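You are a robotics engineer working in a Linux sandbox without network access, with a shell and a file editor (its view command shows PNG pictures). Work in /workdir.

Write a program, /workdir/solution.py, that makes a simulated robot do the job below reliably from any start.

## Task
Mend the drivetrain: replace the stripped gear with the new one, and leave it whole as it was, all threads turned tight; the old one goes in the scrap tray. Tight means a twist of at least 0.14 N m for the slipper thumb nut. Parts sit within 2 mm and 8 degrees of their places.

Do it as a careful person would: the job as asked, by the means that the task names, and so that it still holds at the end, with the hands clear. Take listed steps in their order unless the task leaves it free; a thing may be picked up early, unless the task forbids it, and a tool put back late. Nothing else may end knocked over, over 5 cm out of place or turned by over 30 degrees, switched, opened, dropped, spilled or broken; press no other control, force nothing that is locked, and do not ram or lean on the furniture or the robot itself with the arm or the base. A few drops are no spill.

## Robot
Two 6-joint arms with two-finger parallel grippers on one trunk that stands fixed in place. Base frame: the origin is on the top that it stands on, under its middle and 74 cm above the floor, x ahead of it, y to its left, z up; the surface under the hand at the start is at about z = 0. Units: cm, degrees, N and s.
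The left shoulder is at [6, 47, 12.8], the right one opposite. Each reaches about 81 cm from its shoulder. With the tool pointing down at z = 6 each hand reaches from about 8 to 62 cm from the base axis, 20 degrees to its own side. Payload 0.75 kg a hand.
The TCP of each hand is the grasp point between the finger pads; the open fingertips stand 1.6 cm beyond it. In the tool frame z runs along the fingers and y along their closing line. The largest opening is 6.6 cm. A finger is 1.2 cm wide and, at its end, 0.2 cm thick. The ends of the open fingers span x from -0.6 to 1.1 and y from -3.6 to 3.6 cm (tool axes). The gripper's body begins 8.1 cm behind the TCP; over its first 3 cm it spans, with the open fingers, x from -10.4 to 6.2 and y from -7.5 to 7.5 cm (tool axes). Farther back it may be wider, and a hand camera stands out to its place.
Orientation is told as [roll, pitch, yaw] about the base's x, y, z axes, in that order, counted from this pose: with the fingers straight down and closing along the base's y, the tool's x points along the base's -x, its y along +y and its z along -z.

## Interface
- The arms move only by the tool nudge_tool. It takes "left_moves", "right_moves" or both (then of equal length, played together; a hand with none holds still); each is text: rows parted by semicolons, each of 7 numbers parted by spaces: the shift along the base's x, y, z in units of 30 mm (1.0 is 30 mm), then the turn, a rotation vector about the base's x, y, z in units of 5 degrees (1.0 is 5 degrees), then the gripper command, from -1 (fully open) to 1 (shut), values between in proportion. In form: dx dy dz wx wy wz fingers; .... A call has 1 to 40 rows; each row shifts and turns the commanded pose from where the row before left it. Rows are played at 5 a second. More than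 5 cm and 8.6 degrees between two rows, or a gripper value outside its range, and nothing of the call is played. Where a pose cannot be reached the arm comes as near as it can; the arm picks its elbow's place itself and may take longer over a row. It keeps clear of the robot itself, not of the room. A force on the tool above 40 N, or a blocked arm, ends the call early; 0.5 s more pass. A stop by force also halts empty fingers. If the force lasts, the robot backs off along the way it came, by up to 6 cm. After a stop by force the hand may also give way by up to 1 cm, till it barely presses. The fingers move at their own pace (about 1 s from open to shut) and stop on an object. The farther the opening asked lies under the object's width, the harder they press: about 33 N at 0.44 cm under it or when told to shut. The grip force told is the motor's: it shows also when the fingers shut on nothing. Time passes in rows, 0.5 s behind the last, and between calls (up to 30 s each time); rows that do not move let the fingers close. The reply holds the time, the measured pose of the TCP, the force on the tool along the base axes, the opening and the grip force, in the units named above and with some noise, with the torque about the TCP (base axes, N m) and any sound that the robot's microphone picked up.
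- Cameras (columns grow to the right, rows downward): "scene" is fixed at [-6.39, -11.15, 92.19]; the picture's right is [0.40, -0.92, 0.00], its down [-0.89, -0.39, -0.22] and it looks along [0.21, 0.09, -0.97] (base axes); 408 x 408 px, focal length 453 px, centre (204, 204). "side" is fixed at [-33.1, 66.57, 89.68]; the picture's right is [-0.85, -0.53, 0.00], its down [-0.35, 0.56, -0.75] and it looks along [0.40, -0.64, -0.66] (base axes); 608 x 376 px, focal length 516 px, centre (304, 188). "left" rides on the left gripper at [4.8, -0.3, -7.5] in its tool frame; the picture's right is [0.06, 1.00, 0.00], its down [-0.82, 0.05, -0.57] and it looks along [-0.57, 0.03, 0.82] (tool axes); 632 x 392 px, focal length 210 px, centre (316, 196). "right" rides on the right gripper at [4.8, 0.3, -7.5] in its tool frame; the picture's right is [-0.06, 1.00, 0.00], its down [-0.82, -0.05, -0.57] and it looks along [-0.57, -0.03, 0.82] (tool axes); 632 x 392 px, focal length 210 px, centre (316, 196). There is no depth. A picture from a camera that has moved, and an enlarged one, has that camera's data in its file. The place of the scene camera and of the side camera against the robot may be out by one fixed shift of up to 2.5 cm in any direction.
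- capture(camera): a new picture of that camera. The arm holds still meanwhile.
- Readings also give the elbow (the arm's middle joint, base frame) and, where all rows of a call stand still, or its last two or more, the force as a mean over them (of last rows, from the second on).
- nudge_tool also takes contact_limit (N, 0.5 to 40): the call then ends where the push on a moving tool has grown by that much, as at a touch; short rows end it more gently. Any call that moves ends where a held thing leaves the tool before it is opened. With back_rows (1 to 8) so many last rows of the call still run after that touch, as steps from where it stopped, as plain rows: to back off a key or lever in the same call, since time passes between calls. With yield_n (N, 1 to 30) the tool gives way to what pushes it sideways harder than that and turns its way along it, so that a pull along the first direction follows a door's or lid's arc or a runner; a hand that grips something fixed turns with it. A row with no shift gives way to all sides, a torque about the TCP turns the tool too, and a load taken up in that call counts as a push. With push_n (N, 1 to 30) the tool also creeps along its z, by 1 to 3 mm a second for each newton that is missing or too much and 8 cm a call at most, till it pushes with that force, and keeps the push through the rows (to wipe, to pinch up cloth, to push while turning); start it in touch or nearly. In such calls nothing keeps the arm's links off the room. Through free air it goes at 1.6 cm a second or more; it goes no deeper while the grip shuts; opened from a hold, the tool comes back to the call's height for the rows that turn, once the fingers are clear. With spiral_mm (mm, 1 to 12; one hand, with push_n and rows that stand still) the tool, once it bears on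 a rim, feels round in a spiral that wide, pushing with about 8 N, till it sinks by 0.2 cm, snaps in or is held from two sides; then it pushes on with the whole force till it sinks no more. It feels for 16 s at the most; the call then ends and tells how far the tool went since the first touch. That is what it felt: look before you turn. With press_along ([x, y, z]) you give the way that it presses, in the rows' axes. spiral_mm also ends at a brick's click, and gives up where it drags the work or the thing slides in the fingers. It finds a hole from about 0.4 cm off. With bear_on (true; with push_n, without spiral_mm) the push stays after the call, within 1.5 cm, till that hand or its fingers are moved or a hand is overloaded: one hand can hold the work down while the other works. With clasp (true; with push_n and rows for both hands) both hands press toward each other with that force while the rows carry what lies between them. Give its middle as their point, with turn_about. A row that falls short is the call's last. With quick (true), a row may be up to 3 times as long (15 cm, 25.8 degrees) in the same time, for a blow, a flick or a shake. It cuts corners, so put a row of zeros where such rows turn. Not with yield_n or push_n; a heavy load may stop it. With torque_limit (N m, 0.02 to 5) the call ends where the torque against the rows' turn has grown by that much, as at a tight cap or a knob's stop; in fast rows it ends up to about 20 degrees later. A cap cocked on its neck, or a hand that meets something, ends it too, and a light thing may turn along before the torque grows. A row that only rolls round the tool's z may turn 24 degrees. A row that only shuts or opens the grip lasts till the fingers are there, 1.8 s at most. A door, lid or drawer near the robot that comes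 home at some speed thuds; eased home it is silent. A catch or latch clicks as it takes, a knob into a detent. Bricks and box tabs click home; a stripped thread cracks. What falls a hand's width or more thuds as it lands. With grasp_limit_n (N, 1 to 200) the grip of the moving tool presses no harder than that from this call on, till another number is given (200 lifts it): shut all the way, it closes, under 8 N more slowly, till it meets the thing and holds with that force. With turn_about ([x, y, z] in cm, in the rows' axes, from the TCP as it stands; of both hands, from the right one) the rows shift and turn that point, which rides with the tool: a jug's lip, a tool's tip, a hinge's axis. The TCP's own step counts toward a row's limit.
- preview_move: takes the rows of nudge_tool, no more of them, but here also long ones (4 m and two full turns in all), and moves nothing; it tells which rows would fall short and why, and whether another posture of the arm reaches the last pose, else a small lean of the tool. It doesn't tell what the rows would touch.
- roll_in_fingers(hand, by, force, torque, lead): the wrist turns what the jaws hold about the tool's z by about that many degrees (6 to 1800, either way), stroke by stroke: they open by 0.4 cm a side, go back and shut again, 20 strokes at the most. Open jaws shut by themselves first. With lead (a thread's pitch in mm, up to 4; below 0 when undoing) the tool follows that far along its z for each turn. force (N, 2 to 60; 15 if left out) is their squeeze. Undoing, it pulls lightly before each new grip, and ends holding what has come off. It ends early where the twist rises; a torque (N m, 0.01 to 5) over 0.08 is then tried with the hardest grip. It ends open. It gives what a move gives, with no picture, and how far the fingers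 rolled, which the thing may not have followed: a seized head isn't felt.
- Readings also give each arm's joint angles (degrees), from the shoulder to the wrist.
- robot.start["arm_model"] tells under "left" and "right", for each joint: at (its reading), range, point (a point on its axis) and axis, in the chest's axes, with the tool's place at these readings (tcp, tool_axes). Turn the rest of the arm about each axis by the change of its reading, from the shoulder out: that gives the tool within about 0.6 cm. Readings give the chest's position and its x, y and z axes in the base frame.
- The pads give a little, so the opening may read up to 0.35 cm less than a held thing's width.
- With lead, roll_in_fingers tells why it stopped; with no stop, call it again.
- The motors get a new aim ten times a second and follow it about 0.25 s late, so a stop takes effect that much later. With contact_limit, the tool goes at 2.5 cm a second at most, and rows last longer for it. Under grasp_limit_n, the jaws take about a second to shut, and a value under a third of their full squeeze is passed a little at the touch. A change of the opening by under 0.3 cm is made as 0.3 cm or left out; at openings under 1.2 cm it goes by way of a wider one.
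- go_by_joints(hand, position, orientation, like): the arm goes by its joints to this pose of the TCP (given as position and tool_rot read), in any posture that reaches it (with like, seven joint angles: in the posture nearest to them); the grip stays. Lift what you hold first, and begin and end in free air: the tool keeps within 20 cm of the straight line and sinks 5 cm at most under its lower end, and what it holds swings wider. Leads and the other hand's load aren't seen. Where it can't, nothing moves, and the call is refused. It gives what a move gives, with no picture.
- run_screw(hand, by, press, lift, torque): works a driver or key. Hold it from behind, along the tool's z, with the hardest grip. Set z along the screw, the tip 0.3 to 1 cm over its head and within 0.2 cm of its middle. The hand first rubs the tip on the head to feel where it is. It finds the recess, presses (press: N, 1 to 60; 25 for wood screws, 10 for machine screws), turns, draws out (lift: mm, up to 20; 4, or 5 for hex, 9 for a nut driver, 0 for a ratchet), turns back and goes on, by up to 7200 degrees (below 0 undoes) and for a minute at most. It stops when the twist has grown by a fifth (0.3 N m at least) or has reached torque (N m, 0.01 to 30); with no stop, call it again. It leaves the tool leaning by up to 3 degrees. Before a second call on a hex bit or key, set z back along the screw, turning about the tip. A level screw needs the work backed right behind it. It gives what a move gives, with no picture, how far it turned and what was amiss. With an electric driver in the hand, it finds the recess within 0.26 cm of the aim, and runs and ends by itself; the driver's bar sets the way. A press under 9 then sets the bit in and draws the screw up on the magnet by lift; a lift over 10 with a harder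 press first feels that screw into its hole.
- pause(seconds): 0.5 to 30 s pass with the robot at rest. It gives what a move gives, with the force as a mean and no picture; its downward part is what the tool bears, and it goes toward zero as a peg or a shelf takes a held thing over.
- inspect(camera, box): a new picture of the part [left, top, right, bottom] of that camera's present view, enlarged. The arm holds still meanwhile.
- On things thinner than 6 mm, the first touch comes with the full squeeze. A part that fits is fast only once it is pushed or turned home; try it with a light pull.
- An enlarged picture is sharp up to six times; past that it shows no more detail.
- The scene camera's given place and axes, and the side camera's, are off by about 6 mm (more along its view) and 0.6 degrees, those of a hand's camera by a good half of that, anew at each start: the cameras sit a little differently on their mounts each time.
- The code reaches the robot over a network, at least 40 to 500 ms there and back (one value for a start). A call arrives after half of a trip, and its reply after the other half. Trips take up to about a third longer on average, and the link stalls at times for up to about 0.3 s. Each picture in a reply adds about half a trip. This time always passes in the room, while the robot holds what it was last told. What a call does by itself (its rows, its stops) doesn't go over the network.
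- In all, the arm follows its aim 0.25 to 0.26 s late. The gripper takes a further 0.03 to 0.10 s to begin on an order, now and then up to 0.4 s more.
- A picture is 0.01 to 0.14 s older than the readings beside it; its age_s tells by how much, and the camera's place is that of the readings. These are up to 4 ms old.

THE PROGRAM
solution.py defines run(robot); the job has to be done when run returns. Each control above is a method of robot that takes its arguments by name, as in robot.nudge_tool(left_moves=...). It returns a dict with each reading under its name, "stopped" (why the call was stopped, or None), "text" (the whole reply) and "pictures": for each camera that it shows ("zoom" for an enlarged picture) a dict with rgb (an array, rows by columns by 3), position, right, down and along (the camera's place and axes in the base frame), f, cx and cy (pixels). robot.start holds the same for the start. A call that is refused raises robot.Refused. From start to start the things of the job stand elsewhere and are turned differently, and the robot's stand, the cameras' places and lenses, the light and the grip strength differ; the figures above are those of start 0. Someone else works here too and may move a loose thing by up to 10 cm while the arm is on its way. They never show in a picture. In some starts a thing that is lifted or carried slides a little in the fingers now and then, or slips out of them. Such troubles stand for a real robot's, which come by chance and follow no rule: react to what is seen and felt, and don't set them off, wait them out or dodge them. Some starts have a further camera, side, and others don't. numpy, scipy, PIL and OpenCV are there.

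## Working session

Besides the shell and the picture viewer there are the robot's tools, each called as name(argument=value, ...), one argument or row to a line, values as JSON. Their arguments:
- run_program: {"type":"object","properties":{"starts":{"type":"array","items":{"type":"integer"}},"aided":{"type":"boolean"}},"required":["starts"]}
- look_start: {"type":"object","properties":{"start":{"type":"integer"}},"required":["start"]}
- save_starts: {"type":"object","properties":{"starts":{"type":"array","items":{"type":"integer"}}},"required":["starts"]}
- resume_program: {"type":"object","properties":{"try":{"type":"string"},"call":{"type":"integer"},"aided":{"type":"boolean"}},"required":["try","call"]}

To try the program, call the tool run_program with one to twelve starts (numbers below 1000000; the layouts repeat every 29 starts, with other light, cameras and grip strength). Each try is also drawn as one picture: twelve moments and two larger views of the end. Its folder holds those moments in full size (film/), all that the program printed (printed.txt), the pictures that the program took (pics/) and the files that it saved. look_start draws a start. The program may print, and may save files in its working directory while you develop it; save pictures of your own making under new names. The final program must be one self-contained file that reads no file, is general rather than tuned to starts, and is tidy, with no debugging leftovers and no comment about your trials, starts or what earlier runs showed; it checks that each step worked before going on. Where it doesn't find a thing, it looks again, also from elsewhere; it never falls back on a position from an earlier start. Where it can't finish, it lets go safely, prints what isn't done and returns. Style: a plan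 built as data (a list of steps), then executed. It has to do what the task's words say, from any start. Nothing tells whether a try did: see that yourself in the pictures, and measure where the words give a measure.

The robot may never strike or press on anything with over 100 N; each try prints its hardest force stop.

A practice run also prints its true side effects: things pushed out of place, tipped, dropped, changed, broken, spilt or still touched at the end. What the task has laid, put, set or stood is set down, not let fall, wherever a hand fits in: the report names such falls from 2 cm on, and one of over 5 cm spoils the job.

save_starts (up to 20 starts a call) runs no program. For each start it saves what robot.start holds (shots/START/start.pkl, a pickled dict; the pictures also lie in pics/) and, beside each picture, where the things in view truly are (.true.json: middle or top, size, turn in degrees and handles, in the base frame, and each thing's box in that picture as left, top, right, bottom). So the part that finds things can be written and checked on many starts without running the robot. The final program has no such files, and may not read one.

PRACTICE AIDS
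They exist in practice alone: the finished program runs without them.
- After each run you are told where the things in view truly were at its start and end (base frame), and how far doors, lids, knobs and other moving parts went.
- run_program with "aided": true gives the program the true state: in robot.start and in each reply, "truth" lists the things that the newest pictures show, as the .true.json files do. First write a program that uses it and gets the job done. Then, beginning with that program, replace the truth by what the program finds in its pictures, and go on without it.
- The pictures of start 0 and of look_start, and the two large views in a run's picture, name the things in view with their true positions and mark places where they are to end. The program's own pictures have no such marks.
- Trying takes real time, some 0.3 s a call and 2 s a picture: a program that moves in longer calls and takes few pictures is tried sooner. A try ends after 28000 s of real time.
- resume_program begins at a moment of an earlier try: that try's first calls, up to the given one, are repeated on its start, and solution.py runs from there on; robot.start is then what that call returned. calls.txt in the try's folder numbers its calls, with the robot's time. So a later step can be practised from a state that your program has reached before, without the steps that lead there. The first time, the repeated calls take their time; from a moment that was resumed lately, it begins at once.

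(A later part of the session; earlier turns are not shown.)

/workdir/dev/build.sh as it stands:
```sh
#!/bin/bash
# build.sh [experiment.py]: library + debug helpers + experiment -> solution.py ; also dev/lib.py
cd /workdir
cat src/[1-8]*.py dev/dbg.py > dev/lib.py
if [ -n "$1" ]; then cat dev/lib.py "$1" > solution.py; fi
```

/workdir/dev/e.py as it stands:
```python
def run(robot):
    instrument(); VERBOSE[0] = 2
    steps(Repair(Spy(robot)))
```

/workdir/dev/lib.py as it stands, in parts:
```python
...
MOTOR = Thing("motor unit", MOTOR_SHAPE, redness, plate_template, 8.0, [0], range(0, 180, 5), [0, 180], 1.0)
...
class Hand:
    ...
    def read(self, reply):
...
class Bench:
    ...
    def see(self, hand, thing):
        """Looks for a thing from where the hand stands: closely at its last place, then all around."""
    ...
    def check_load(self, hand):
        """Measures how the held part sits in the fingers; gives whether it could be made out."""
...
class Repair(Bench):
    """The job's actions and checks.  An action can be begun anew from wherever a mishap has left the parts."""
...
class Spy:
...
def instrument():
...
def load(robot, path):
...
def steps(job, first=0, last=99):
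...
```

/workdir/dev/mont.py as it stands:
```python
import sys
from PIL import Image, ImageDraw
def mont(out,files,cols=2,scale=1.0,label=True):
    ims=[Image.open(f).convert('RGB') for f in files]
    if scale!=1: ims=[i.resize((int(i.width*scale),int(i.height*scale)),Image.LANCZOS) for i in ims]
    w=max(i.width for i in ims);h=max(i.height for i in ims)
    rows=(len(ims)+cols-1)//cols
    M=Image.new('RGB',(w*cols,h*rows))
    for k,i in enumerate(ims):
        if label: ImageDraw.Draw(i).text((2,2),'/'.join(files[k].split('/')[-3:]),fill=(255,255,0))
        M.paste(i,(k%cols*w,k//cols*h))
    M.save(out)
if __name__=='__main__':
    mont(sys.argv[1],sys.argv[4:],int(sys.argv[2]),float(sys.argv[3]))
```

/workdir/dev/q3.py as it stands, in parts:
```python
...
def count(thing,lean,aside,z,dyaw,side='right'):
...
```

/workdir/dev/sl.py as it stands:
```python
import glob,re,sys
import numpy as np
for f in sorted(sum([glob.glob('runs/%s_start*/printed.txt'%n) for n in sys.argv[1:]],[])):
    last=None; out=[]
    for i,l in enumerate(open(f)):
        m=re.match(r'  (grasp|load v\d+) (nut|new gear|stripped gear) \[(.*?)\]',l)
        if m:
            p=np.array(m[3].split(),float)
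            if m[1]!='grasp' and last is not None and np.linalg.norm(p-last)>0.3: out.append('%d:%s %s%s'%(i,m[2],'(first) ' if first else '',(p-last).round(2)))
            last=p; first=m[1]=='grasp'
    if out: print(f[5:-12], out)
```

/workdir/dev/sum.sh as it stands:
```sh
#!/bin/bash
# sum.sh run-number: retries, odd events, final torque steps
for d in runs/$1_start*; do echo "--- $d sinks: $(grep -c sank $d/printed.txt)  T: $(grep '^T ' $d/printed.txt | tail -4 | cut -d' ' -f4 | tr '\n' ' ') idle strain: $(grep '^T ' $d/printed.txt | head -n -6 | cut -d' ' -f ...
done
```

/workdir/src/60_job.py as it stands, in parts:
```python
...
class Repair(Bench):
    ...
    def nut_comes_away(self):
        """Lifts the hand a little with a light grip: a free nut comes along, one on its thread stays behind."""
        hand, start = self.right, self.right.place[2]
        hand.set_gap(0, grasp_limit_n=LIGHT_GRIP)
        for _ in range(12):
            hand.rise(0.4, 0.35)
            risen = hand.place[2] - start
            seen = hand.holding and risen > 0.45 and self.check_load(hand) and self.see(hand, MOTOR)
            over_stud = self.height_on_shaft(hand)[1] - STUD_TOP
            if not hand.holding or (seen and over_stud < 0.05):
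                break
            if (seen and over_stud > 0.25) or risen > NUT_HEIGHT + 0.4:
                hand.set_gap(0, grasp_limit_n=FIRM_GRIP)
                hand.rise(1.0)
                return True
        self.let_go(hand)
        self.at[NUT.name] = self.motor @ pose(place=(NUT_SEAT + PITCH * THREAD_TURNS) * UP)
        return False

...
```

```bash
cd /workdir && awk '$2>215 && $2<345' runs/058_start7023/calls.txt | awk '{printf "%s:%s:%s ", $1,$2,substr($4,1,4)}'; echo; ls runs/058_start7023/pics/*.png | sed 's/.*\///' | awk -F_ '$1>115 && $1<215' | tr '\n' ' '
```

```text
101:216.1:nudg 102:218.2:nudg 103:222.3:nudg 104:222.8:insp 105:224.2:nudg 106:226.2:nudg 107:230.2:nudg 108:231.8:nudg 109:235.6:nudg 110:236.0:insp 111:238.4:nudg 112:242.4:nudg 113:244.1:nudg 114:247.9:nudg 115:248.3:insp 116:249.7:nudg 117:251.8:nudg 118:255.8:nudg 119:257.3:nudg 120:261.2:nudg 121:261.6:insp 122:263.1:nudg 123:265.3:nudg 124:269.3:nudg 125:270.6:nudg 126:272.4:nudg 127:274.2:nudg 128:274.6:insp 129:275.2:insp 130:277.0:nudg 131:280.9:nudg 132:281.3:insp 133:282.8:nudg 134:283.8:nudg 135:285.9:nudg 136:289.9:nudg 137:291.2:nudg 138:293.2:nudg 139:294.9:nudg 140:296.2:nudg 141:297.5:nudg 142:297.8:insp 143:298.5:insp 144:300.3:nudg 145:301.8:nudg 146:303.6:nudg 147:304.9:nudg 148:305.3:insp 149:305.9:insp 150:307.5:nudg 151:311.6:nudg 152:311.9:insp 153:313.7:nudg 154:315.0:nudg 155:315.3:insp 156:316.8:nudg 157:318.9:nudg 158:322.8:nudg 159:324.2:nudg 160:326.6:nudg 161:327.9:nudg 162:329.2:nudg 163:329.6:insp 164:330.2:insp 165:332.2:nudg 166:336.2:nudg 167:336.6:insp 168:338.1:nudg 169:339.1:nudg 170:341.2:nudg 
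117_zoom.png 125_zoom.png 132_zoom.png 139_zoom.png 144_zoom.png 151_zoom.png 159_zoom.png 160_zoom.png 164_zoom.png 175_zoom.png 176_zoom.png 181_zoom.png 182_zoom.png 186_zoom.png 189_zoom.png 198_zoom.png 199_zoom.png 202_zoom.png 212_zoom.png 213_zoom.png 
```

```bash
cd /workdir && awk '$2>340 && $2<420' runs/058_start7023/calls.txt | awk '{printf "%s:%s:%s ", $1,$2,substr($4,1,4)}'; echo; ls runs/058_start7023/pics/*.png | sed 's/.*\///' | awk -F_ '$1>210 && $1<290' | tr '\n' ' '; P=runs/058_start7023/pics; python3 dev/mont.py /tmp/m.png 4 0.5 $P/159_zoom.png $P/160_zoom.png $P/175_zoom.png $P/176_zoom.png $P/181_zoom.png $P/182_zoom.png $P/198_zoom.png $P/199_zoom.png $P/212_zoom.png $P/213_zoom.png $(ls $P/*.png | awk -F/ '{split($NF,a,"_"); if (a[1]>213) print}' | head -6)
```

```text
170:341.2:nudg 171:345.1:nudg 172:346.3:nudg 173:348.2:nudg 174:349.5:nudg 175:350.8:nudg 176:351.1:insp 177:351.7:insp 178:353.3:nudg 179:354.8:nudg 180:355.1:insp 181:356.8:nudg 182:360.0:nudg 183:360.4:capt 184:362.3:nudg 185:363.9:nudg 186:366.5:nudg 187:366.9:insp 188:368.6:nudg 189:369.6:nudg 190:370.7:nudg 191:372.0:nudg 192:373.1:nudg 193:374.3:nudg 194:375.3:nudg 195:376.4:nudg 196:377.6:nudg 197:378.8:nudg 198:379.9:nudg 199:381.1:nudg 200:383.2:nudg 201:385.1:nudg 202:385.6:insp 203:387.6:nudg 204:389.9:nudg 205:393.6:nudg 206:394.0:insp 207:396.0:nudg 208:397.4:nudg 209:398.8:nudg 210:400.1:nudg 211:400.5:insp 212:402.8:nudg 213:403.9:nudg 214:405.0:nudg 215:405.4:insp 216:407.1:nudg 217:407.4:insp 218:409.4:nudg 219:413.6:nudg 220:414.0:insp 221:415.5:nudg 222:418.4:nudg 223:419.6:nudg 224:419.9:insp 
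212_zoom.png 213_zoom.png 216_zoom.png 219_right.png 224_zoom.png 239_zoom.png 244_zoom.png 249_zoom.png 253_zoom.png 255_zoom.png 259_zoom.png 263_zoom.png 265_zoom.png 266_zoom.png 281_zoom.png 282_zoom.png 286_zoom.png 288_left.png 289_zoom.png 
```

View /tmp/m.png

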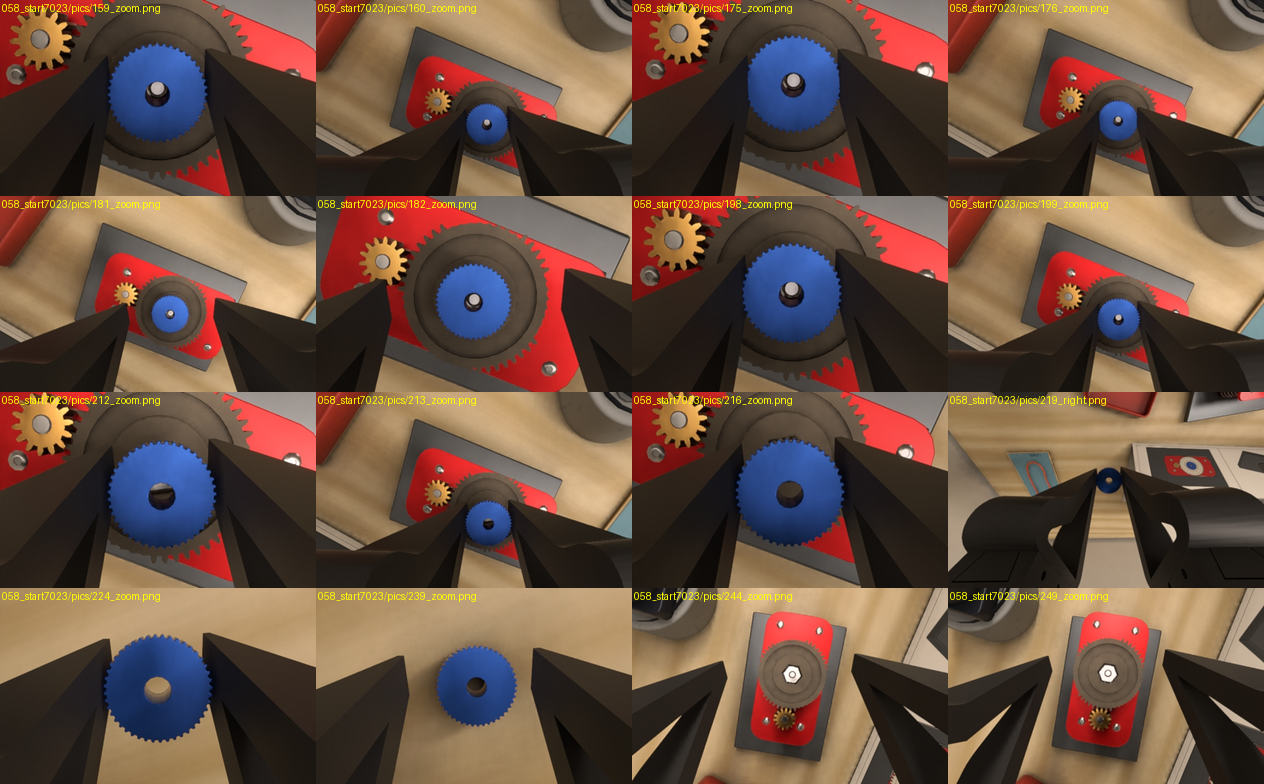

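```bash
cd /workdir && cat > dev/e3.py <<'E'


def run(robot):
    instrument(); VERBOSE[0] = 2
    steps(Repair(Spy(robot)), 0, 3)
E
dev/build.sh dev/e3.py
```

```text
(no output)
```

run_program(
  starts=[7023],
  aided=true,
)

```text
start 7023: the program ran to its end; ended at 365 s after 189 calls; force stops 0; side effects: sp nut is still touched; picture: runs/059_start7023/film.png
truly, at the start (base frame, cm): motor unit middle [15.3, -6.5, 4.5], turned -83.0 degrees; new gear middle [10.5, 14.8, 1.9], turned -92.0 degrees; slipper thumb nut middle [15.1, -4.9, 9.2], turned -83.0 degrees; stripped gear middle [15.1, -4.9, 8.0], turned -83.0 degrees; scrap top [12.7, -26.9, 0.4], turned -105.0 degrees; yellow bullet plug middle [44.5, 47.9, 1.3], turned -90.0 degrees; yellow bullet plug middle [44.5, 43.5, 1.3], turned -90.0 degrees; yellow phase lead middle [35.3, 45.7, 1.0]; first lead board middle [37.8, 41.2, 0.4], turned -90.0 degrees; blue bullet plug middle [44.5, 38.9, 1.3], turned -90.0 degrees; blue phase lead middle [35.4, 36.7, 1.0]; blue bullet plug middle [44.5, 34.5, 1.3], turned -90.0 degrees; orange phase lead middle [35.3, -50.9, 1.0]; second lead board middle [37.8, -50.9, 0.4], turned -90.0 degrees; orange bullet plug middle [44.5, -48.7, 1.3], turned -90.0 degrees; orange bullet plug middle [44.5, -53.1, 1.3], turned -90.0 degrees
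truly, at the end (base frame, cm): motor unit middle [15.3, -6.5, 4.5], turned -83.0 degrees; new gear middle [10.5, 14.8, 1.9], turned -92.0 degrees; slipper thumb nut middle [15.2, -4.6, 11.3], turned 8.0 degrees; stripped gear middle [15.1, -4.9, 8.0], turned -83.0 degrees; scrap top [12.7, -26.9, 0.4], turned -105.0 degrees; leaflet middle [36.0, -3.9, 13.3], turned -94.0 degrees; spares board middle [8.0, 14.9, 1.0], turned -92.0 degrees; scrap tray middle [12.7, -26.9, 1.4], turned -105.0 degrees; blue phase lead middle [35.4, 36.7, 1.0]; yellow phase lead middle [35.3, 45.7, 1.0]; first lead board middle [37.8, 41.2, 0.4], turned -90.0 degrees; blue bullet plug middle [44.5, 34.5, 1.3], turned -90.0 degrees; blue bullet plug middle [44.5, 38.9, 1.3], turned -90.0 degrees; yellow bullet plug middle [44.5, 43.5, 1.3], turned -90.0 degrees; yellow bullet plug middle [44.5, 47.9, 1.3], turned -90.0 degrees
```

```bash
cd /workdir && cp keep/final_e.py solution.py; sed -n '/^c12[4-9] /,$p' runs/059_start7023/printed.txt | grep -vE "^   go|^ *$" | cut -c1-210 | head -70
```

```text
c126 t261 gap r [14.902 -4.743  9.885] yaw -80.3 lean 19.7 J1 73.6 F [4. 9. 0.] Mz 0.06 gap 2.06 
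  grasp nut [-0.12 -0.03 -0.74] lean [-0. -0.] yaw -4.5 gap 2.06
c127 t264 twist 110 r [14.627 -4.723  9.738] yaw 29.2 lean 19.7 J1 71.1 F [ -6. -17.   2.] Mz -0.1 gap 1.96 sli[15.1, -4.9, 9.6] y-80 t0
c128 t267 gap r [14.659 -4.726  9.738] yaw 29.7 lean 21.7 J1 71.1 F [-1. -3. -1.] Mz -0.05 gap 4.06 
c129 t271 twist -110 r [15.086 -4.681  9.808] yaw -80.1 lean 18.7 J1 73.6 F [ 3. 11. -0.] Mz 0.05 gap 4.06 
  see v022 r motor unit [14.9  -4.62  0.25] lean [ 0. -0.] yaw -84.8 share 1.00 167 tilt [-1.5 -0.6]
c132 t274 gap r [14.882 -4.653  9.955] yaw -80.2 lean 19.7 J1 73.7 F [ 2.  6. -1.] Mz 0.02 gap 2.1 
  grasp nut [-0.03  0.02 -0.79] lean [ 0. -0.] yaw -4.6 gap 2.1
c133 t278 twist 110 r [14.726 -4.698  9.79 ] yaw 29.5 lean 19.7 J1 71.1 F [ -6. -18.   2.] Mz -0.11 gap 2.1 sli[15.1, -4.9, 9.6] y29 t0
c134 t280 gap r [14.738 -4.683  9.76 ] yaw 29.8 lean 19.7 J1 71.1 F [ -6. -16.   2.] Mz -0.16 gap 2.17 
c135 t282 rise 0.40 r [14.751 -4.684  9.769] yaw 29.9 lean 19.7 J1 71.2 F [ 2.  4. -6.] Mz 0.01 gap 2.17 
c136 t283 rise 0.40 r [14.815 -4.634 10.038] yaw 30.0 lean 19.7 J1 71.2 F [ 0. -2. -9.] Mz -0.07 gap 2.17 
c137 t285 rise 0.40 r [14.855 -4.624 10.208] yaw 30.0 lean 19.7 J1 71.2 F [  1.   3. -10.] Mz -0.06 gap 2.2 
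c138 t286 rise 0.40 r [14.866 -4.596 10.678] yaw 30.0 lean 19.7 J1 71.2 F [  2.   4. -10.] Mz -0.02 gap 2.2 
  load v023 nut [-0.17 -0.04 -1.69] lean [-1.   1.4] yaw -0.1 share 1.00 67 gap 2.2 
  see v024 r motor unit [14.8  -4.67  0.06] lean [-0. -0.] yaw -84.6 share 1.00 151 tilt [-1.4 -0.4]
  !! c141 stopped in row 1 (right hand): the held thing left the tool; the commanded pose is now the measured one None []
c141 t288 gap r [14.875 -4.523 11.195] yaw 30.0 lean 20.0 J1 71.2 F [ 1.  2. -0.] Mz -0.03 gap 0.0 
c142 t290 rise 1.00 r [14.792 -4.685 11.579] yaw 30.0 lean 20.0 J1 71.2 F [-1. -3. -5.] Mz -0.07 gap 0.0 
  COMES AWAY True undone 5.48
Trying to unscrew the thumb nut: the nut has slipped from the fingers.
c143 t292 gap r [14.801 -4.683 11.629] yaw 30.0 lean 21.8 J1 71.2 F [-1. -0. -5.] Mz -0.09 gap 3.99 
c144 t293 rise 1.87 r [14.89  -4.693 13.141] yaw 30.1 lean 22.1 J1 71.2 F [ 1.  2. -6.] Mz -0.06 gap 3.99 
  see v025 r motor unit [14.8  -4.68  0.07] lean [-0.  0.] yaw -84.6 share 1.00 167 tilt [-1.4 -0.4]
  see v026 r nut [14.76 -4.71  9.13] lean [-1.3  1.1] yaw 21.2 share 1.00 65 tilt [-1.4 -0.4]
  SEEN nut on motor unit [ 0.018 -0.04   9.054]
c147 t296 gap r [14.852 -4.661 13.27 ] yaw 30.1 lean 22.0 J1 71.2 F [ 2.  2. -5.] Mz -0.03 gap 3.99 
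  stroke (20, -80, 30)
  see v027 r motor unit [14.84 -4.64  0.22] lean [-0.  0.] yaw -84.7 share 1.00 202 tilt [-1.5 -0.7]
  see v028 r motor unit [14.88 -4.67  0.28] lean [0. 0.] yaw -84.8 share 1.00 192 tilt [-1.5 -0.7]
c155 t308 gap r [14.889 -4.714  9.734] yaw -80.3 lean 19.7 J1 73.5 F [ 0. -1.  6.] Mz 0.11 gap 1.99 
  grasp nut [-0.04 -0.   -0.52] lean [-0.  0.] yaw -4.5 gap 1.99
c156 t312 twist 110 r [14.748 -4.66   9.569] yaw 29.7 lean 19.7 J1 71.1 F [ -5. -16.   1.] Mz -0.12 gap 1.99 sli[15.1, -4.9, 9.6] y142 t0
c157 t314 gap r [14.758 -4.655  9.57 ] yaw 29.9 lean 19.7 J1 71.1 F [ -6. -16.   0.] Mz -0.14 gap 2.03 
c158 t315 rise 0.40 r [14.768 -4.656  9.61 ] yaw 29.7 lean 19.7 J1 71.1 F [ -2.  -4. -11.] Mz -0.13 gap 2.03 sli[15.1, -4.9, 9.6] y143 t0
c159 t317 rise 0.40 r [14.81  -4.648  9.89 ] yaw 29.9 lean 19.7 J1 71.2 F [  1.   1. -10.] Mz -0.03 gap 2.03 sli[15.1, -4.9, 9.6] y144 t0
c160 t318 rise 0.40 r [14.791 -4.63  10.01 ] yaw 29.7 lean 19.7 J1 71.2 F [  2.   1. -13.] Mz -0.06 gap 2.03 
c161 t319 rise 0.40 r [14.822 -4.642 10.4  ] yaw 29.9 lean 19.7 J1 71.2 F [  1.   1. -12.] Mz -0.07 gap 2.03 
  load v029 nut [-0.09 -0.04 -1.33] lean [-1.1  1.6] yaw 3.4 share 0.91 60 gap 2.03 
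  see v030 r motor unit [14.8  -4.66  0.08] lean [-0. -0.] yaw -84.7 share 1.00 143 tilt [-1.3 -0.4]
c164 t322 gap r [14.799 -4.444 10.988] yaw 29.8 lean 21.6 J1 71.2 F [ 0.  4. -6.] Mz -0.08 gap 4.03 
  COMES AWAY False undone 5.79
c165 t326 twist -110 r [15.032 -4.714 11.301] yaw -80.2 lean 19.1 J1 73.6 F [ 5. 12. -2.] Mz 0.07 gap 4.03 
  see v031 r motor unit [14.85 -4.62  0.25] lean [-0. -0.] yaw -84.7 share 1.00 190 tilt [-1.5 -0.7]
c168 t330 gap r [14.884 -4.744  9.705] yaw -80.3 lean 19.8 J1 73.4 F [1. 2. 6.] Mz 0.1 gap 2.1 
  grasp nut [-0.13 -0.02 -0.49] lean [0. 0.] yaw -4.5 gap 2.1
c169 t334 twist 110 r [14.849 -4.608  9.561] yaw 29.8 lean 19.8 J1 71.1 F [-1. -8.  2.] Mz -0.02 gap 2.1 sli[15.1, -4.9, 9.7] y-107 t0
c170 t335 gap r [14.85  -4.607  9.56 ] yaw 29.8 lean 19.8 J1 71.1 F [-0. -3.  4.] Mz 0.05 gap 2.17 
c171 t337 rise 0.40 r [14.863 -4.608  9.569] yaw 29.9 lean 19.8 J1 71.2 F [  0.   3. -10.] Mz -0.04 gap 2.17 
c172 t339 rise 0.40 r [14.876 -4.57   9.939] yaw 30.1 lean 19.8 J1 71.2 F [ 1.  1. -9.] Mz -0.08 gap 2.17 
c173 t340 rise 0.40 r [14.886 -4.59  10.179] yaw 30.1 lean 19.8 J1 71.2 F [  2.   4. -11.] Mz -0.06 gap 2.2 
  load v032 nut [-0.2  -0.02 -1.1 ] lean [-0.9  1.2] yaw 1.2 share 1.00 70 gap 2.2 
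  see v033 r motor unit [14.8  -4.66  0.07] lean [-0. -0.] yaw -84.6 share 1.00 147 tilt [-1.4 -0.3]
c176 t343 gap r [14.881 -4.501 10.669] yaw 29.9 lean 21.8 J1 71.2 F [-0.  1. -7.] Mz -0.07 gap 4.09 
  COMES AWAY False undone 6.10
c177 t347 twist -110 r [15.156 -4.759 11.009] yaw -80.0 lean 18.9 J1 73.3 F [ 3. 11. -1.] Mz 0.08 gap 4.09 
  see v034 r motor unit [14.86 -4.62  0.25] lean [-0. -0.] yaw -84.8 share 1.00 188 tilt [-1.5 -0.6]
c180 t351 gap r [14.922 -4.722  9.715] yaw -80.4 lean 19.8 J1 73.6 F [ 1. -0.  6.] Mz 0.13 gap 2.03 
  grasp nut [-0.11 -0.04 -0.47] lean [0. 0.] yaw -4.3 gap 2.03
c181 t355 twist 110 r [14.764 -4.614  9.639] yaw 29.7 lean 19.8 J1 71.0 F [ -6. -15.  -2.] Mz -0.09 gap 1.99 sli[15.1, -4.9, 9.7] y6 t1
c182 t356 gap r [14.797 -4.595  9.609] yaw 29.7 lean 19.8 J1 71.0 F [ -5. -15.  -2.] Mz -0.12 gap 2.03 sli[15.1, -4.9, 9.7] y8 t1
c183 t358 rise 0.40 r [14.84  -4.537  9.868] yaw 29.8 lean 19.8 J1 71.1 F [ 1.  3. -6.] Mz -0.03 gap 2.03 sli[15.1, -4.8, 10.0] y8 t1
c184 t360 rise 0.40 r [14.88  -4.414 10.357] yaw 29.8 lean 19.8 J1 71.1 F [-1.  1. -6.] Mz -0.06 gap 2.03 sli[15.2, -4.7, 10.5] y8 t1
  load v035 nut [-0.04 -0.01 -0.45] lean [-0.3  1.3] yaw -4.4 share 1.00 66 gap 2.03 
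  see v036 r motor unit [14.82 -4.67  0.09] lean [0. 0.] yaw -84.6 share 0.99 148 tilt [-1.4 -0.4]
c187 t362 gap r [14.838 -4.37  10.437] yaw 29.8 lean 20.2 J1 71.1 F [ 0.  2. -5.] Mz -0.03 gap 1.93 
c188 t364 rise 1.00 r [14.848 -4.359 11.187] yaw 29.8 lean 20.2 J1 71.2 F [ 1.  2. -6.] Mz -0.07 gap 1.93 sli[15.2, -4.7, 11.3] y8 t1
  COMES AWAY True undone 6.40
  load v037 nut [-0.06 -0.02 -0.45] lean [-0.2  1.9] yaw -4.5 share 1.00 65 gap 1.93 sli[15.2, -4.6, 11.3] y8 t1
===== unscrew_nut c189 t364 
```

```bash
cd /workdir && python3 - <<'E'
import pickle,glob
for f in sorted(glob.glob('runs/059_start7023/v02[34]*.pkl')):
    d=pickle.load(open(f,'rb')); print(f, d['tool'][:3,3].round(2))
p='src/60_job.py'; s=open(p).read()
old="risen > 0.45 and self.check_load(hand) and self.see(hand, MOTOR)"
assert s.count(old)==1
s=s.replace(old,"risen > 0.45 and self.see(hand, MOTOR) and self.check_load(hand)")
open(p,'w').write(s)
E
dev/build.sh dev/e.py
```

```text
runs/059_start7023/v023_rz.pkl [15.25 -4.36 11.93]
runs/059_start7023/v024_rz.pkl [15.22 -4.33 12.17]
```

run_program(
  starts=[7023,6003,7024,7025,7026,7027],
  aided=true,
)

```text
start 7023: the program ran to its end; ended at 962 s after 553 calls; force stops 0; side effects: none; picture: runs/060_start7023/film.png
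truly, at the start (base frame, cm): motor unit middle [15.3, -6.5, 4.5], turned -83.0 degrees; new gear middle [10.5, 14.8, 1.9], turned -92.0 degrees; slipper thumb nut middle [15.1, -4.9, 9.2], turned -83.0 degrees; stripped gear middle [15.1, -4.9, 8.0], turned -83.0 degrees; scrap top [12.7, -26.9, 0.4], turned -105.0 degrees; yellow bullet plug middle [44.5, 47.9, 1.3], turned -90.0 degrees; yellow bullet plug middle [44.5, 43.5, 1.3], turned -90.0 degrees; yellow phase lead middle [35.3, 45.7, 1.0]; first lead board middle [37.8, 41.2, 0.4], turned -90.0 degrees; blue bullet plug middle [44.5, 38.9, 1.3], turned -90.0 degrees; blue phase lead middle [35.4, 36.7, 1.0]; blue bullet plug middle [44.5, 34.5, 1.3], turned -90.0 degrees; orange phase lead middle [35.3, -50.9, 1.0]; second lead board middle [37.8, -50.9, 0.4], turned -90.0 degrees; orange bullet plug middle [44.5, -48.7, 1.3], turned -90.0 degrees; orange bullet plug middle [44.5, -53.1, 1.3], turned -90.0 degrees
truly, at the end (base frame, cm): motor unit middle [15.3, -6.6, 4.5], turned -83.0 degrees; new gear middle [15.1, -5.1, 8.0], turned -84.0 degrees; slipper thumb nut middle [15.2, -5.1, 9.2], turned -103.0 degrees; stripped gear middle [11.5, -26.7, 0.9], turned -31.0 degrees; scrap top [12.5, -27.3, 0.4], turned -105.0 degrees; scrap tray middle [12.5, -27.3, 1.4], turned -105.0 degrees; blue phase lead middle [35.4, 36.7, 1.0]; first lead board middle [37.8, 41.2, 0.4], turned -90.0 degrees; yellow phase lead middle [35.3, 45.7, 1.0]; spares board middle [7.9, 14.9, 1.0], turned -92.0 degrees; blue bullet plug middle [44.5, 34.5, 1.3], turned -90.0 degrees; blue bullet plug middle [44.5, 38.9, 1.3], turned -90.0 degrees; orange phase lead middle [35.3, -50.9, 1.0]; yellow bullet plug middle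 [44.5, 43.5, 1.3], turned -90.0 degrees; second lead board middle [37.8, -50.9, 0.4], turned -90.0 degrees; leaflet middle [36.0, -3.9, 13.3], turned -94.0 degrees

start 6003: the program ran to its end; ended at 970 s after 574 calls; force stops 0; side effects: none; picture: runs/060_start6003/film.png
truly, at the start (base frame, cm): motor unit middle [19.8, -2.2, 4.5], turned -69.0 degrees; new gear middle [18.2, 19.0, 1.9], turned -96.0 degrees; slipper thumb nut middle [19.3, -0.7, 9.2], turned -69.0 degrees; stripped gear middle [19.3, -0.7, 8.0], turned -69.0 degrees; scrap top [16.3, -24.1, 0.4], turned -67.0 degrees; leaflet middle [43.0, 0.1, 13.3], turned -78.0 degrees; spares board middle [15.7, 19.2, 1.0], turned -96.0 degrees; scrap tray middle [16.3, -24.1, 1.4], turned -67.0 degrees; blue phase lead middle [40.4, 41.7, 1.0]; first lead board middle [42.8, 46.2, 0.4], turned -90.0 degrees; orange phase lead middle [40.4, -45.9, 1.0]; orange bullet plug middle [49.6, -43.7, 1.3], turned -90.0 degrees; second lead board middle [42.8, -45.9, 0.4], turned -90.0 degrees; yellow phase lead middle [40.3, 50.7, 1.0]
truly, at the end (base frame, cm): motor unit middle [19.8, -2.3, 4.5], turned -69.0 degrees; new gear middle [19.2, -0.9, 8.0], turned -70.0 degrees; slipper thumb nut middle [19.3, -0.8, 9.2], turned -10.0 degrees; stripped gear middle [15.8, -24.3, 0.9], turned -28.0 degrees; scrap top [16.4, -24.1, 0.4], turned -67.0 degrees; scrap tray middle [16.4, -24.1, 1.4], turned -67.0 degrees; spares board middle [15.7, 19.2, 1.0], turned -96.0 degrees; blue phase lead middle [40.4, 41.7, 1.0]; orange phase lead middle [40.4, -45.9, 1.0]; second lead board middle [42.8, -45.9, 0.4], turned -90.0 degrees; first lead board middle [42.8, 46.2, 0.4],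 turned -90.0 degrees; yellow phase lead middle [40.3, 50.7, 1.0]; orange bullet plug middle [49.6, -43.7, 1.3], turned -90.0 degrees; orange bullet plug middle [49.6, -48.1, 1.3], turned -90.0 degrees; leaflet middle [43.0, 0.1, 13.3], turned -78.0 degrees

start 7024: the program ran to its end; ended at 770 s after 539 calls; force stops 0; side effects: none; picture: runs/060_start7024/film.png
truly, at the start (base frame, cm): motor unit middle [18.7, -5.1, 4.5], turned -66.0 degrees; new gear middle [16.2, 14.0, 1.9], turned -99.0 degrees; slipper thumb nut middle [18.0, -3.7, 9.2], turned -66.0 degrees; stripped gear middle [18.0, -3.7, 8.0], turned -66.0 degrees; scrap top [17.5, -24.9, 0.4], turned -80.0 degrees; leaflet middle [40.2, -9.1, 13.3], turned -83.0 degrees; spares board middle [13.8, 14.3, 1.0], turned -99.0 degrees; scrap tray middle [17.5, -24.9, 1.4], turned -80.0 degrees; blue phase lead middle [40.4, 36.7, 1.0]; blue bullet plug middle [49.5, 34.5, 1.3], turned -90.0 degrees; blue bullet plug middle [49.5, 38.9, 1.3], turned -90.0 degrees; first lead board middle [42.8, 41.2, 0.4], turned -90.0 degrees; orange phase lead middle [40.4, -50.9, 1.0]
truly, at the end (base frame, cm): motor unit middle [18.7, -5.1, 4.5], turned -66.0 degrees; new gear middle [18.0, -3.6, 8.0], turned -66.0 degrees; slipper thumb nut middle [18.0, -3.7, 9.2], turned 23.0 degrees; stripped gear middle [16.8, -25.2, 0.9], turned -23.0 degrees; scrap top [17.4, -25.5, 0.4], turned -79.0 degrees; scrap tray middle [17.4, -25.5, 1.4], turned -79.0 degrees; blue phase lead middle [40.4, 36.7, 1.0]; spares board middle [13.6, 14.5, 1.0], turned -98.0 degrees; yellow phase lead middle [40.3, 45.7, 1.0]; first lead board middle [42.8, 41.2, 0.4], turned -90.0 degrees; leaflet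 middle [40.2, -9.1, 13.3], turned -83.0 degrees; orange phase lead middle [40.4, -50.9, 1.0]; blue bullet plug middle [49.5, 34.5, 1.3], turned -90.0 degrees; blue bullet plug middle [49.5, 38.9, 1.3], turned -90.0 degrees; second lead board middle [42.8, -50.9, 0.4], turned -90.0 degrees; yellow bullet plug middle [49.5, 43.5, 1.3], turned -90.0 degrees

start 7025: the program ran to its end; ended at 753 s after 532 calls; force stops 0; side effects: none; picture: runs/060_start7025/film.png
truly, at the start (base frame, cm): motor unit middle [16.7, -7.6, 4.5], turned -91.0 degrees; new gear middle [10.1, 15.6, 1.9], turned -102.0 degrees; slipper thumb nut middle [16.7, -6.0, 9.2], turned -91.0 degrees; stripped gear middle [16.7, -6.0, 8.0], turned -91.0 degrees; scrap top [10.5, -28.1, 0.4], turned -81.0 degrees; yellow bullet plug middle [44.5, 47.9, 1.3], turned -90.0 degrees; yellow phase lead middle [35.3, 45.7, 1.0]; yellow bullet plug middle [44.5, 43.5, 1.3], turned -90.0 degrees; first lead board middle [37.8, 41.2, 0.4], turned -90.0 degrees; blue bullet plug middle [44.5, 38.9, 1.3], turned -90.0 degrees; blue phase lead middle [35.4, 36.7, 1.0]; blue bullet plug middle [44.5, 34.5, 1.3], turned -90.0 degrees; leaflet middle [38.7, -5.5, 13.3], turned -86.0 degrees; scrap tray middle [10.5, -28.1, 1.4], turned -81.0 degrees; orange phase lead middle [35.4, -50.9, 1.0]; orange bullet plug middle [44.6, -48.7, 1.3], turned -90.0 degrees
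truly, at the end (base frame, cm): motor unit middle [16.7, -7.7, 4.5], turned -91.0 degrees; new gear middle [16.7, -6.1, 8.0], turned -91.0 degrees; slipper thumb nut middle [16.7, -6.1, 9.2], turned -22.0 degrees; stripped gear middle [9.3, -28.5, 0.9], turned -2.0 degrees; scrap top [10.4, -28.4, 0.4], turned -81.0 degrees; scrap tray middle [10.4, -28.4, 1.4], turned -81.0 degrees; blue phase lead middle [35.4, 36.7, 1.0]; yellow phase lead middle [35.3, 45.7, 1.0]; first lead board middle [37.8, 41.2, 0.4], turned -90.0 degrees; spares board middle [7.7, 16.2, 1.0], turned -102.0 degrees; blue bullet plug middle [44.5, 34.5, 1.3], turned -90.0 degrees; blue bullet plug middle [44.5, 38.9, 1.3], turned -90.0 degrees; orange phase lead middle [35.4, -50.9, 1.0]; yellow bullet plug middle [44.5, 43.5, 1.3], turned -90.0 degrees; leaflet middle [38.7, -5.5, 13.3], turned -86.0 degrees; second lead board middle [37.8, -50.9, 0.4], turned -90.0 degrees

start 7026: the program ran to its end; ended at 853 s after 648 calls; force stops 0; side effects: none; picture: runs/060_start7026/film.png
truly, at the start (base frame, cm): motor unit middle [16.2, 0.4, 4.5], turned -59.0 degrees; new gear middle [16.6, 19.4, 1.9], turned -85.0 degrees; slipper thumb nut middle [15.3, 1.7, 9.2], turned -59.0 degrees; stripped gear middle [15.3, 1.7, 8.0], turned -59.0 degrees; scrap top [17.5, -25.2, 0.4], turned -102.0 degrees; leaflet middle [42.5, -0.3, 13.3], turned -80.0 degrees; scrap tray middle [17.5, -25.2, 1.4], turned -102.0 degrees; spares board middle [14.1, 19.2, 1.0], turned -85.0 degrees; blue phase lead middle [40.4, 41.7, 1.0]; orange phase lead middle [40.3, -45.9, 1.0]; orange bullet plug middle [49.5, -43.7, 1.3], turned -90.0 degrees; second lead board middle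 [42.8, -45.9, 0.4], turned -90.0 degrees; first lead board middle [42.8, 46.2, 0.4], turned -90.0 degrees; orange bullet plug middle [49.5, -48.1, 1.3], turned -90.0 degrees
truly, at the end (base frame, cm): motor unit middle [16.1, 0.3, 4.5], turned -59.0 degrees; new gear middle [15.3, 1.7, 8.0], turned -59.0 degrees; slipper thumb nut middle [15.3, 1.7, 9.2], turned -58.0 degrees; stripped gear middle [17.0, -24.9, 0.9], turned -42.0 degrees; scrap top [17.6, -24.9, 0.4], turned -102.0 degrees; scrap tray middle [17.6, -24.9, 1.4], turned -102.0 degrees; spares board middle [14.1, 19.2, 1.0], turned -85.0 degrees; blue phase lead middle [40.4, 41.7, 1.0]; orange phase lead middle [40.3, -45.9, 1.0]; second lead board middle [42.8, -45.9, 0.4], turned -90.0 degrees; first lead board middle [42.8, 46.2, 0.4], turned -90.0 degrees; yellow phase lead middle [40.3, 50.7, 1.0]; orange bullet plug middle [49.5, -43.7, 1.3], turned -90.0 degrees; blue bullet plug middle [49.5, 43.9, 1.3], turned -90.0 degrees; orange bullet plug middle [49.5, -48.1, 1.3], turned -90.0 degrees; yellow bullet plug middle [49.5, 48.5, 1.3], turned -90.0 degrees

start 7027: the program ran to its end; ended at 721 s after 527 calls; force stops 0; side effects: none; picture: runs/060_start7027/film.png
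truly, at the start (base frame, cm): motor unit middle [19.6, -8.1, 4.5], turned -119.0 degrees; new gear middle [18.0, 16.2, 1.9], turned -82.0 degrees; slipper thumb nut middle [20.4, -6.7, 9.2], turned -119.0 degrees; stripped gear middle [20.4, -6.7, 8.0], turned -119.0 degrees; scrap top [12.7, -27.0, 0.4], turned -111.0 degrees; leaflet middle [42.1, -4.7, 13.3], turned -81.0 degrees; spares board middle [15.5, 15.9, 1.0], turned -82.0 degrees; blue phase lead middle [40.4, 36.7, 1.0]; blue bullet plug middle [49.5, 34.5, 1.3], turned -90.0 degrees; scrap tray middle [12.7, -27.0, 1.4], turned -111.0 degrees; orange phase lead middle [40.3, -50.9, 1.0]; second lead board middle [42.8, -50.9, 0.4], turned -90.0 degrees; orange bullet plug middle [49.5, -48.7, 1.3], turned -90.0 degrees; blue bullet plug middle [49.5, 38.9, 1.3], turned -90.0 degrees; first lead board middle [42.8, 41.2, 0.4], turned -90.0 degrees; orange bullet plug middle [49.5, -53.1, 1.3], turned -90.0 degrees
truly, at the end (base frame, cm): motor unit middle [19.6, -8.1, 4.5], turned -119.0 degrees; new gear middle [20.4, -6.7, 8.0], turned -59.0 degrees; slipper thumb nut middle [20.4, -6.7, 9.2], turned -53.0 degrees; stripped gear middle [11.3, -27.0, 0.9], turned -168.0 degrees; scrap top [12.5, -27.6, 0.4], turned -110.0 degrees; scrap tray middle [12.5, -27.6, 1.4], turned -110.0 degrees; spares board middle [15.5, 15.9, 1.0], turned -82.0 degrees; blue phase lead middle [40.4, 36.7, 1.0]; yellow phase lead middle [40.3, 45.7, 1.0]; first lead board middle [42.8, 41.2, 0.4], turned -90.0 degrees; orange phase lead middle [40.3, -50.9, 1.0]; blue bullet plug middle [49.5, 34.5, 1.3], turned -90.0 degrees; blue bullet plug middle [49.5, 38.9, 1.3], turned -90.0 degrees; second lead board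 middle [42.8, -50.9, 0.4], turned -90.0 degrees; leaflet middle [42.1, -4.7, 13.3], turned -81.0 degrees; orange bullet plug middle [49.5, -48.7, 1.3], turned -90.0 degrees
```

```bash
cd /workdir; dev/sum.sh 060; python3 dev/sl.py 060 | grep -oE "^060_start[0-9]+|[0-9]+:(new|stripped) gear[^]]*]" | tr '\n' ' '
```

```text
--- runs/060_start6003 sinks: 6  T: 0.09 0.14 0.22 0.35  idle strain: 0.00 nut z: 8.511 away: FFFTTF fails: 4
--- runs/060_start7023 sinks: 4  T: -0.05 0.20 0.20 0.32  idle strain: 0.00 nut z: 8.509 away: FFFTF fails: 0
--- runs/060_start7024 sinks: 4  T: 0.13 0.18 0.29 0.34  idle strain: 0.00 nut z: 8.526 away: FFFTF fails: 3
--- runs/060_start7025 sinks: 4  T: 0.10 0.03 0.23 0.29  idle strain: 0.00 nut z: 8.526 away: FFFTF fails: 3
--- runs/060_start7026 sinks: 4  T: 0.07 0.21 0.26 0.31  idle strain:  nut z: 8.488 away: FFFTF fails: 2
  !! c396 None None ["right hand out of reach, approached as far as the arm can: row 11 (row 11: the arm would meet the robot's body; short by 0.1 cm and 7.0 degrees)"]
--- runs/060_start7027 sinks: 4  T: -0.07 0.16 0.21 0.31  idle strain: 0.00 nut z: 8.486 away: FFFTF fails: 1
060_start6003 218:stripped gear [-0.04  0.   -0.61] 275:new gear [-0.11  0.01 -0.53] 060_start7023 060_start7024 060_start7025 060_start7026 060_start7027 
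```

```bash
cd /workdir && cat src/*.py > solution.py && python3 -m py_compile solution.py && awk 'length>120' solution.py | wc -l && cp solution.py keep/final_f.py && rm -rf keep/src_f && cp -r src keep/src_f && diff keep/final_e.py solution.py; md5sum solution.py
```

```text
0
1029c1029
<             seen = hand.holding and risen > 0.45 and self.check_load(hand) and self.see(hand, MOTOR)
---
>             seen = hand.holding and risen > 0.45 and self.see(hand, MOTOR) and self.check_load(hand)
5b4eadd6be74d0536defa3ca83685b33  solution.py
```

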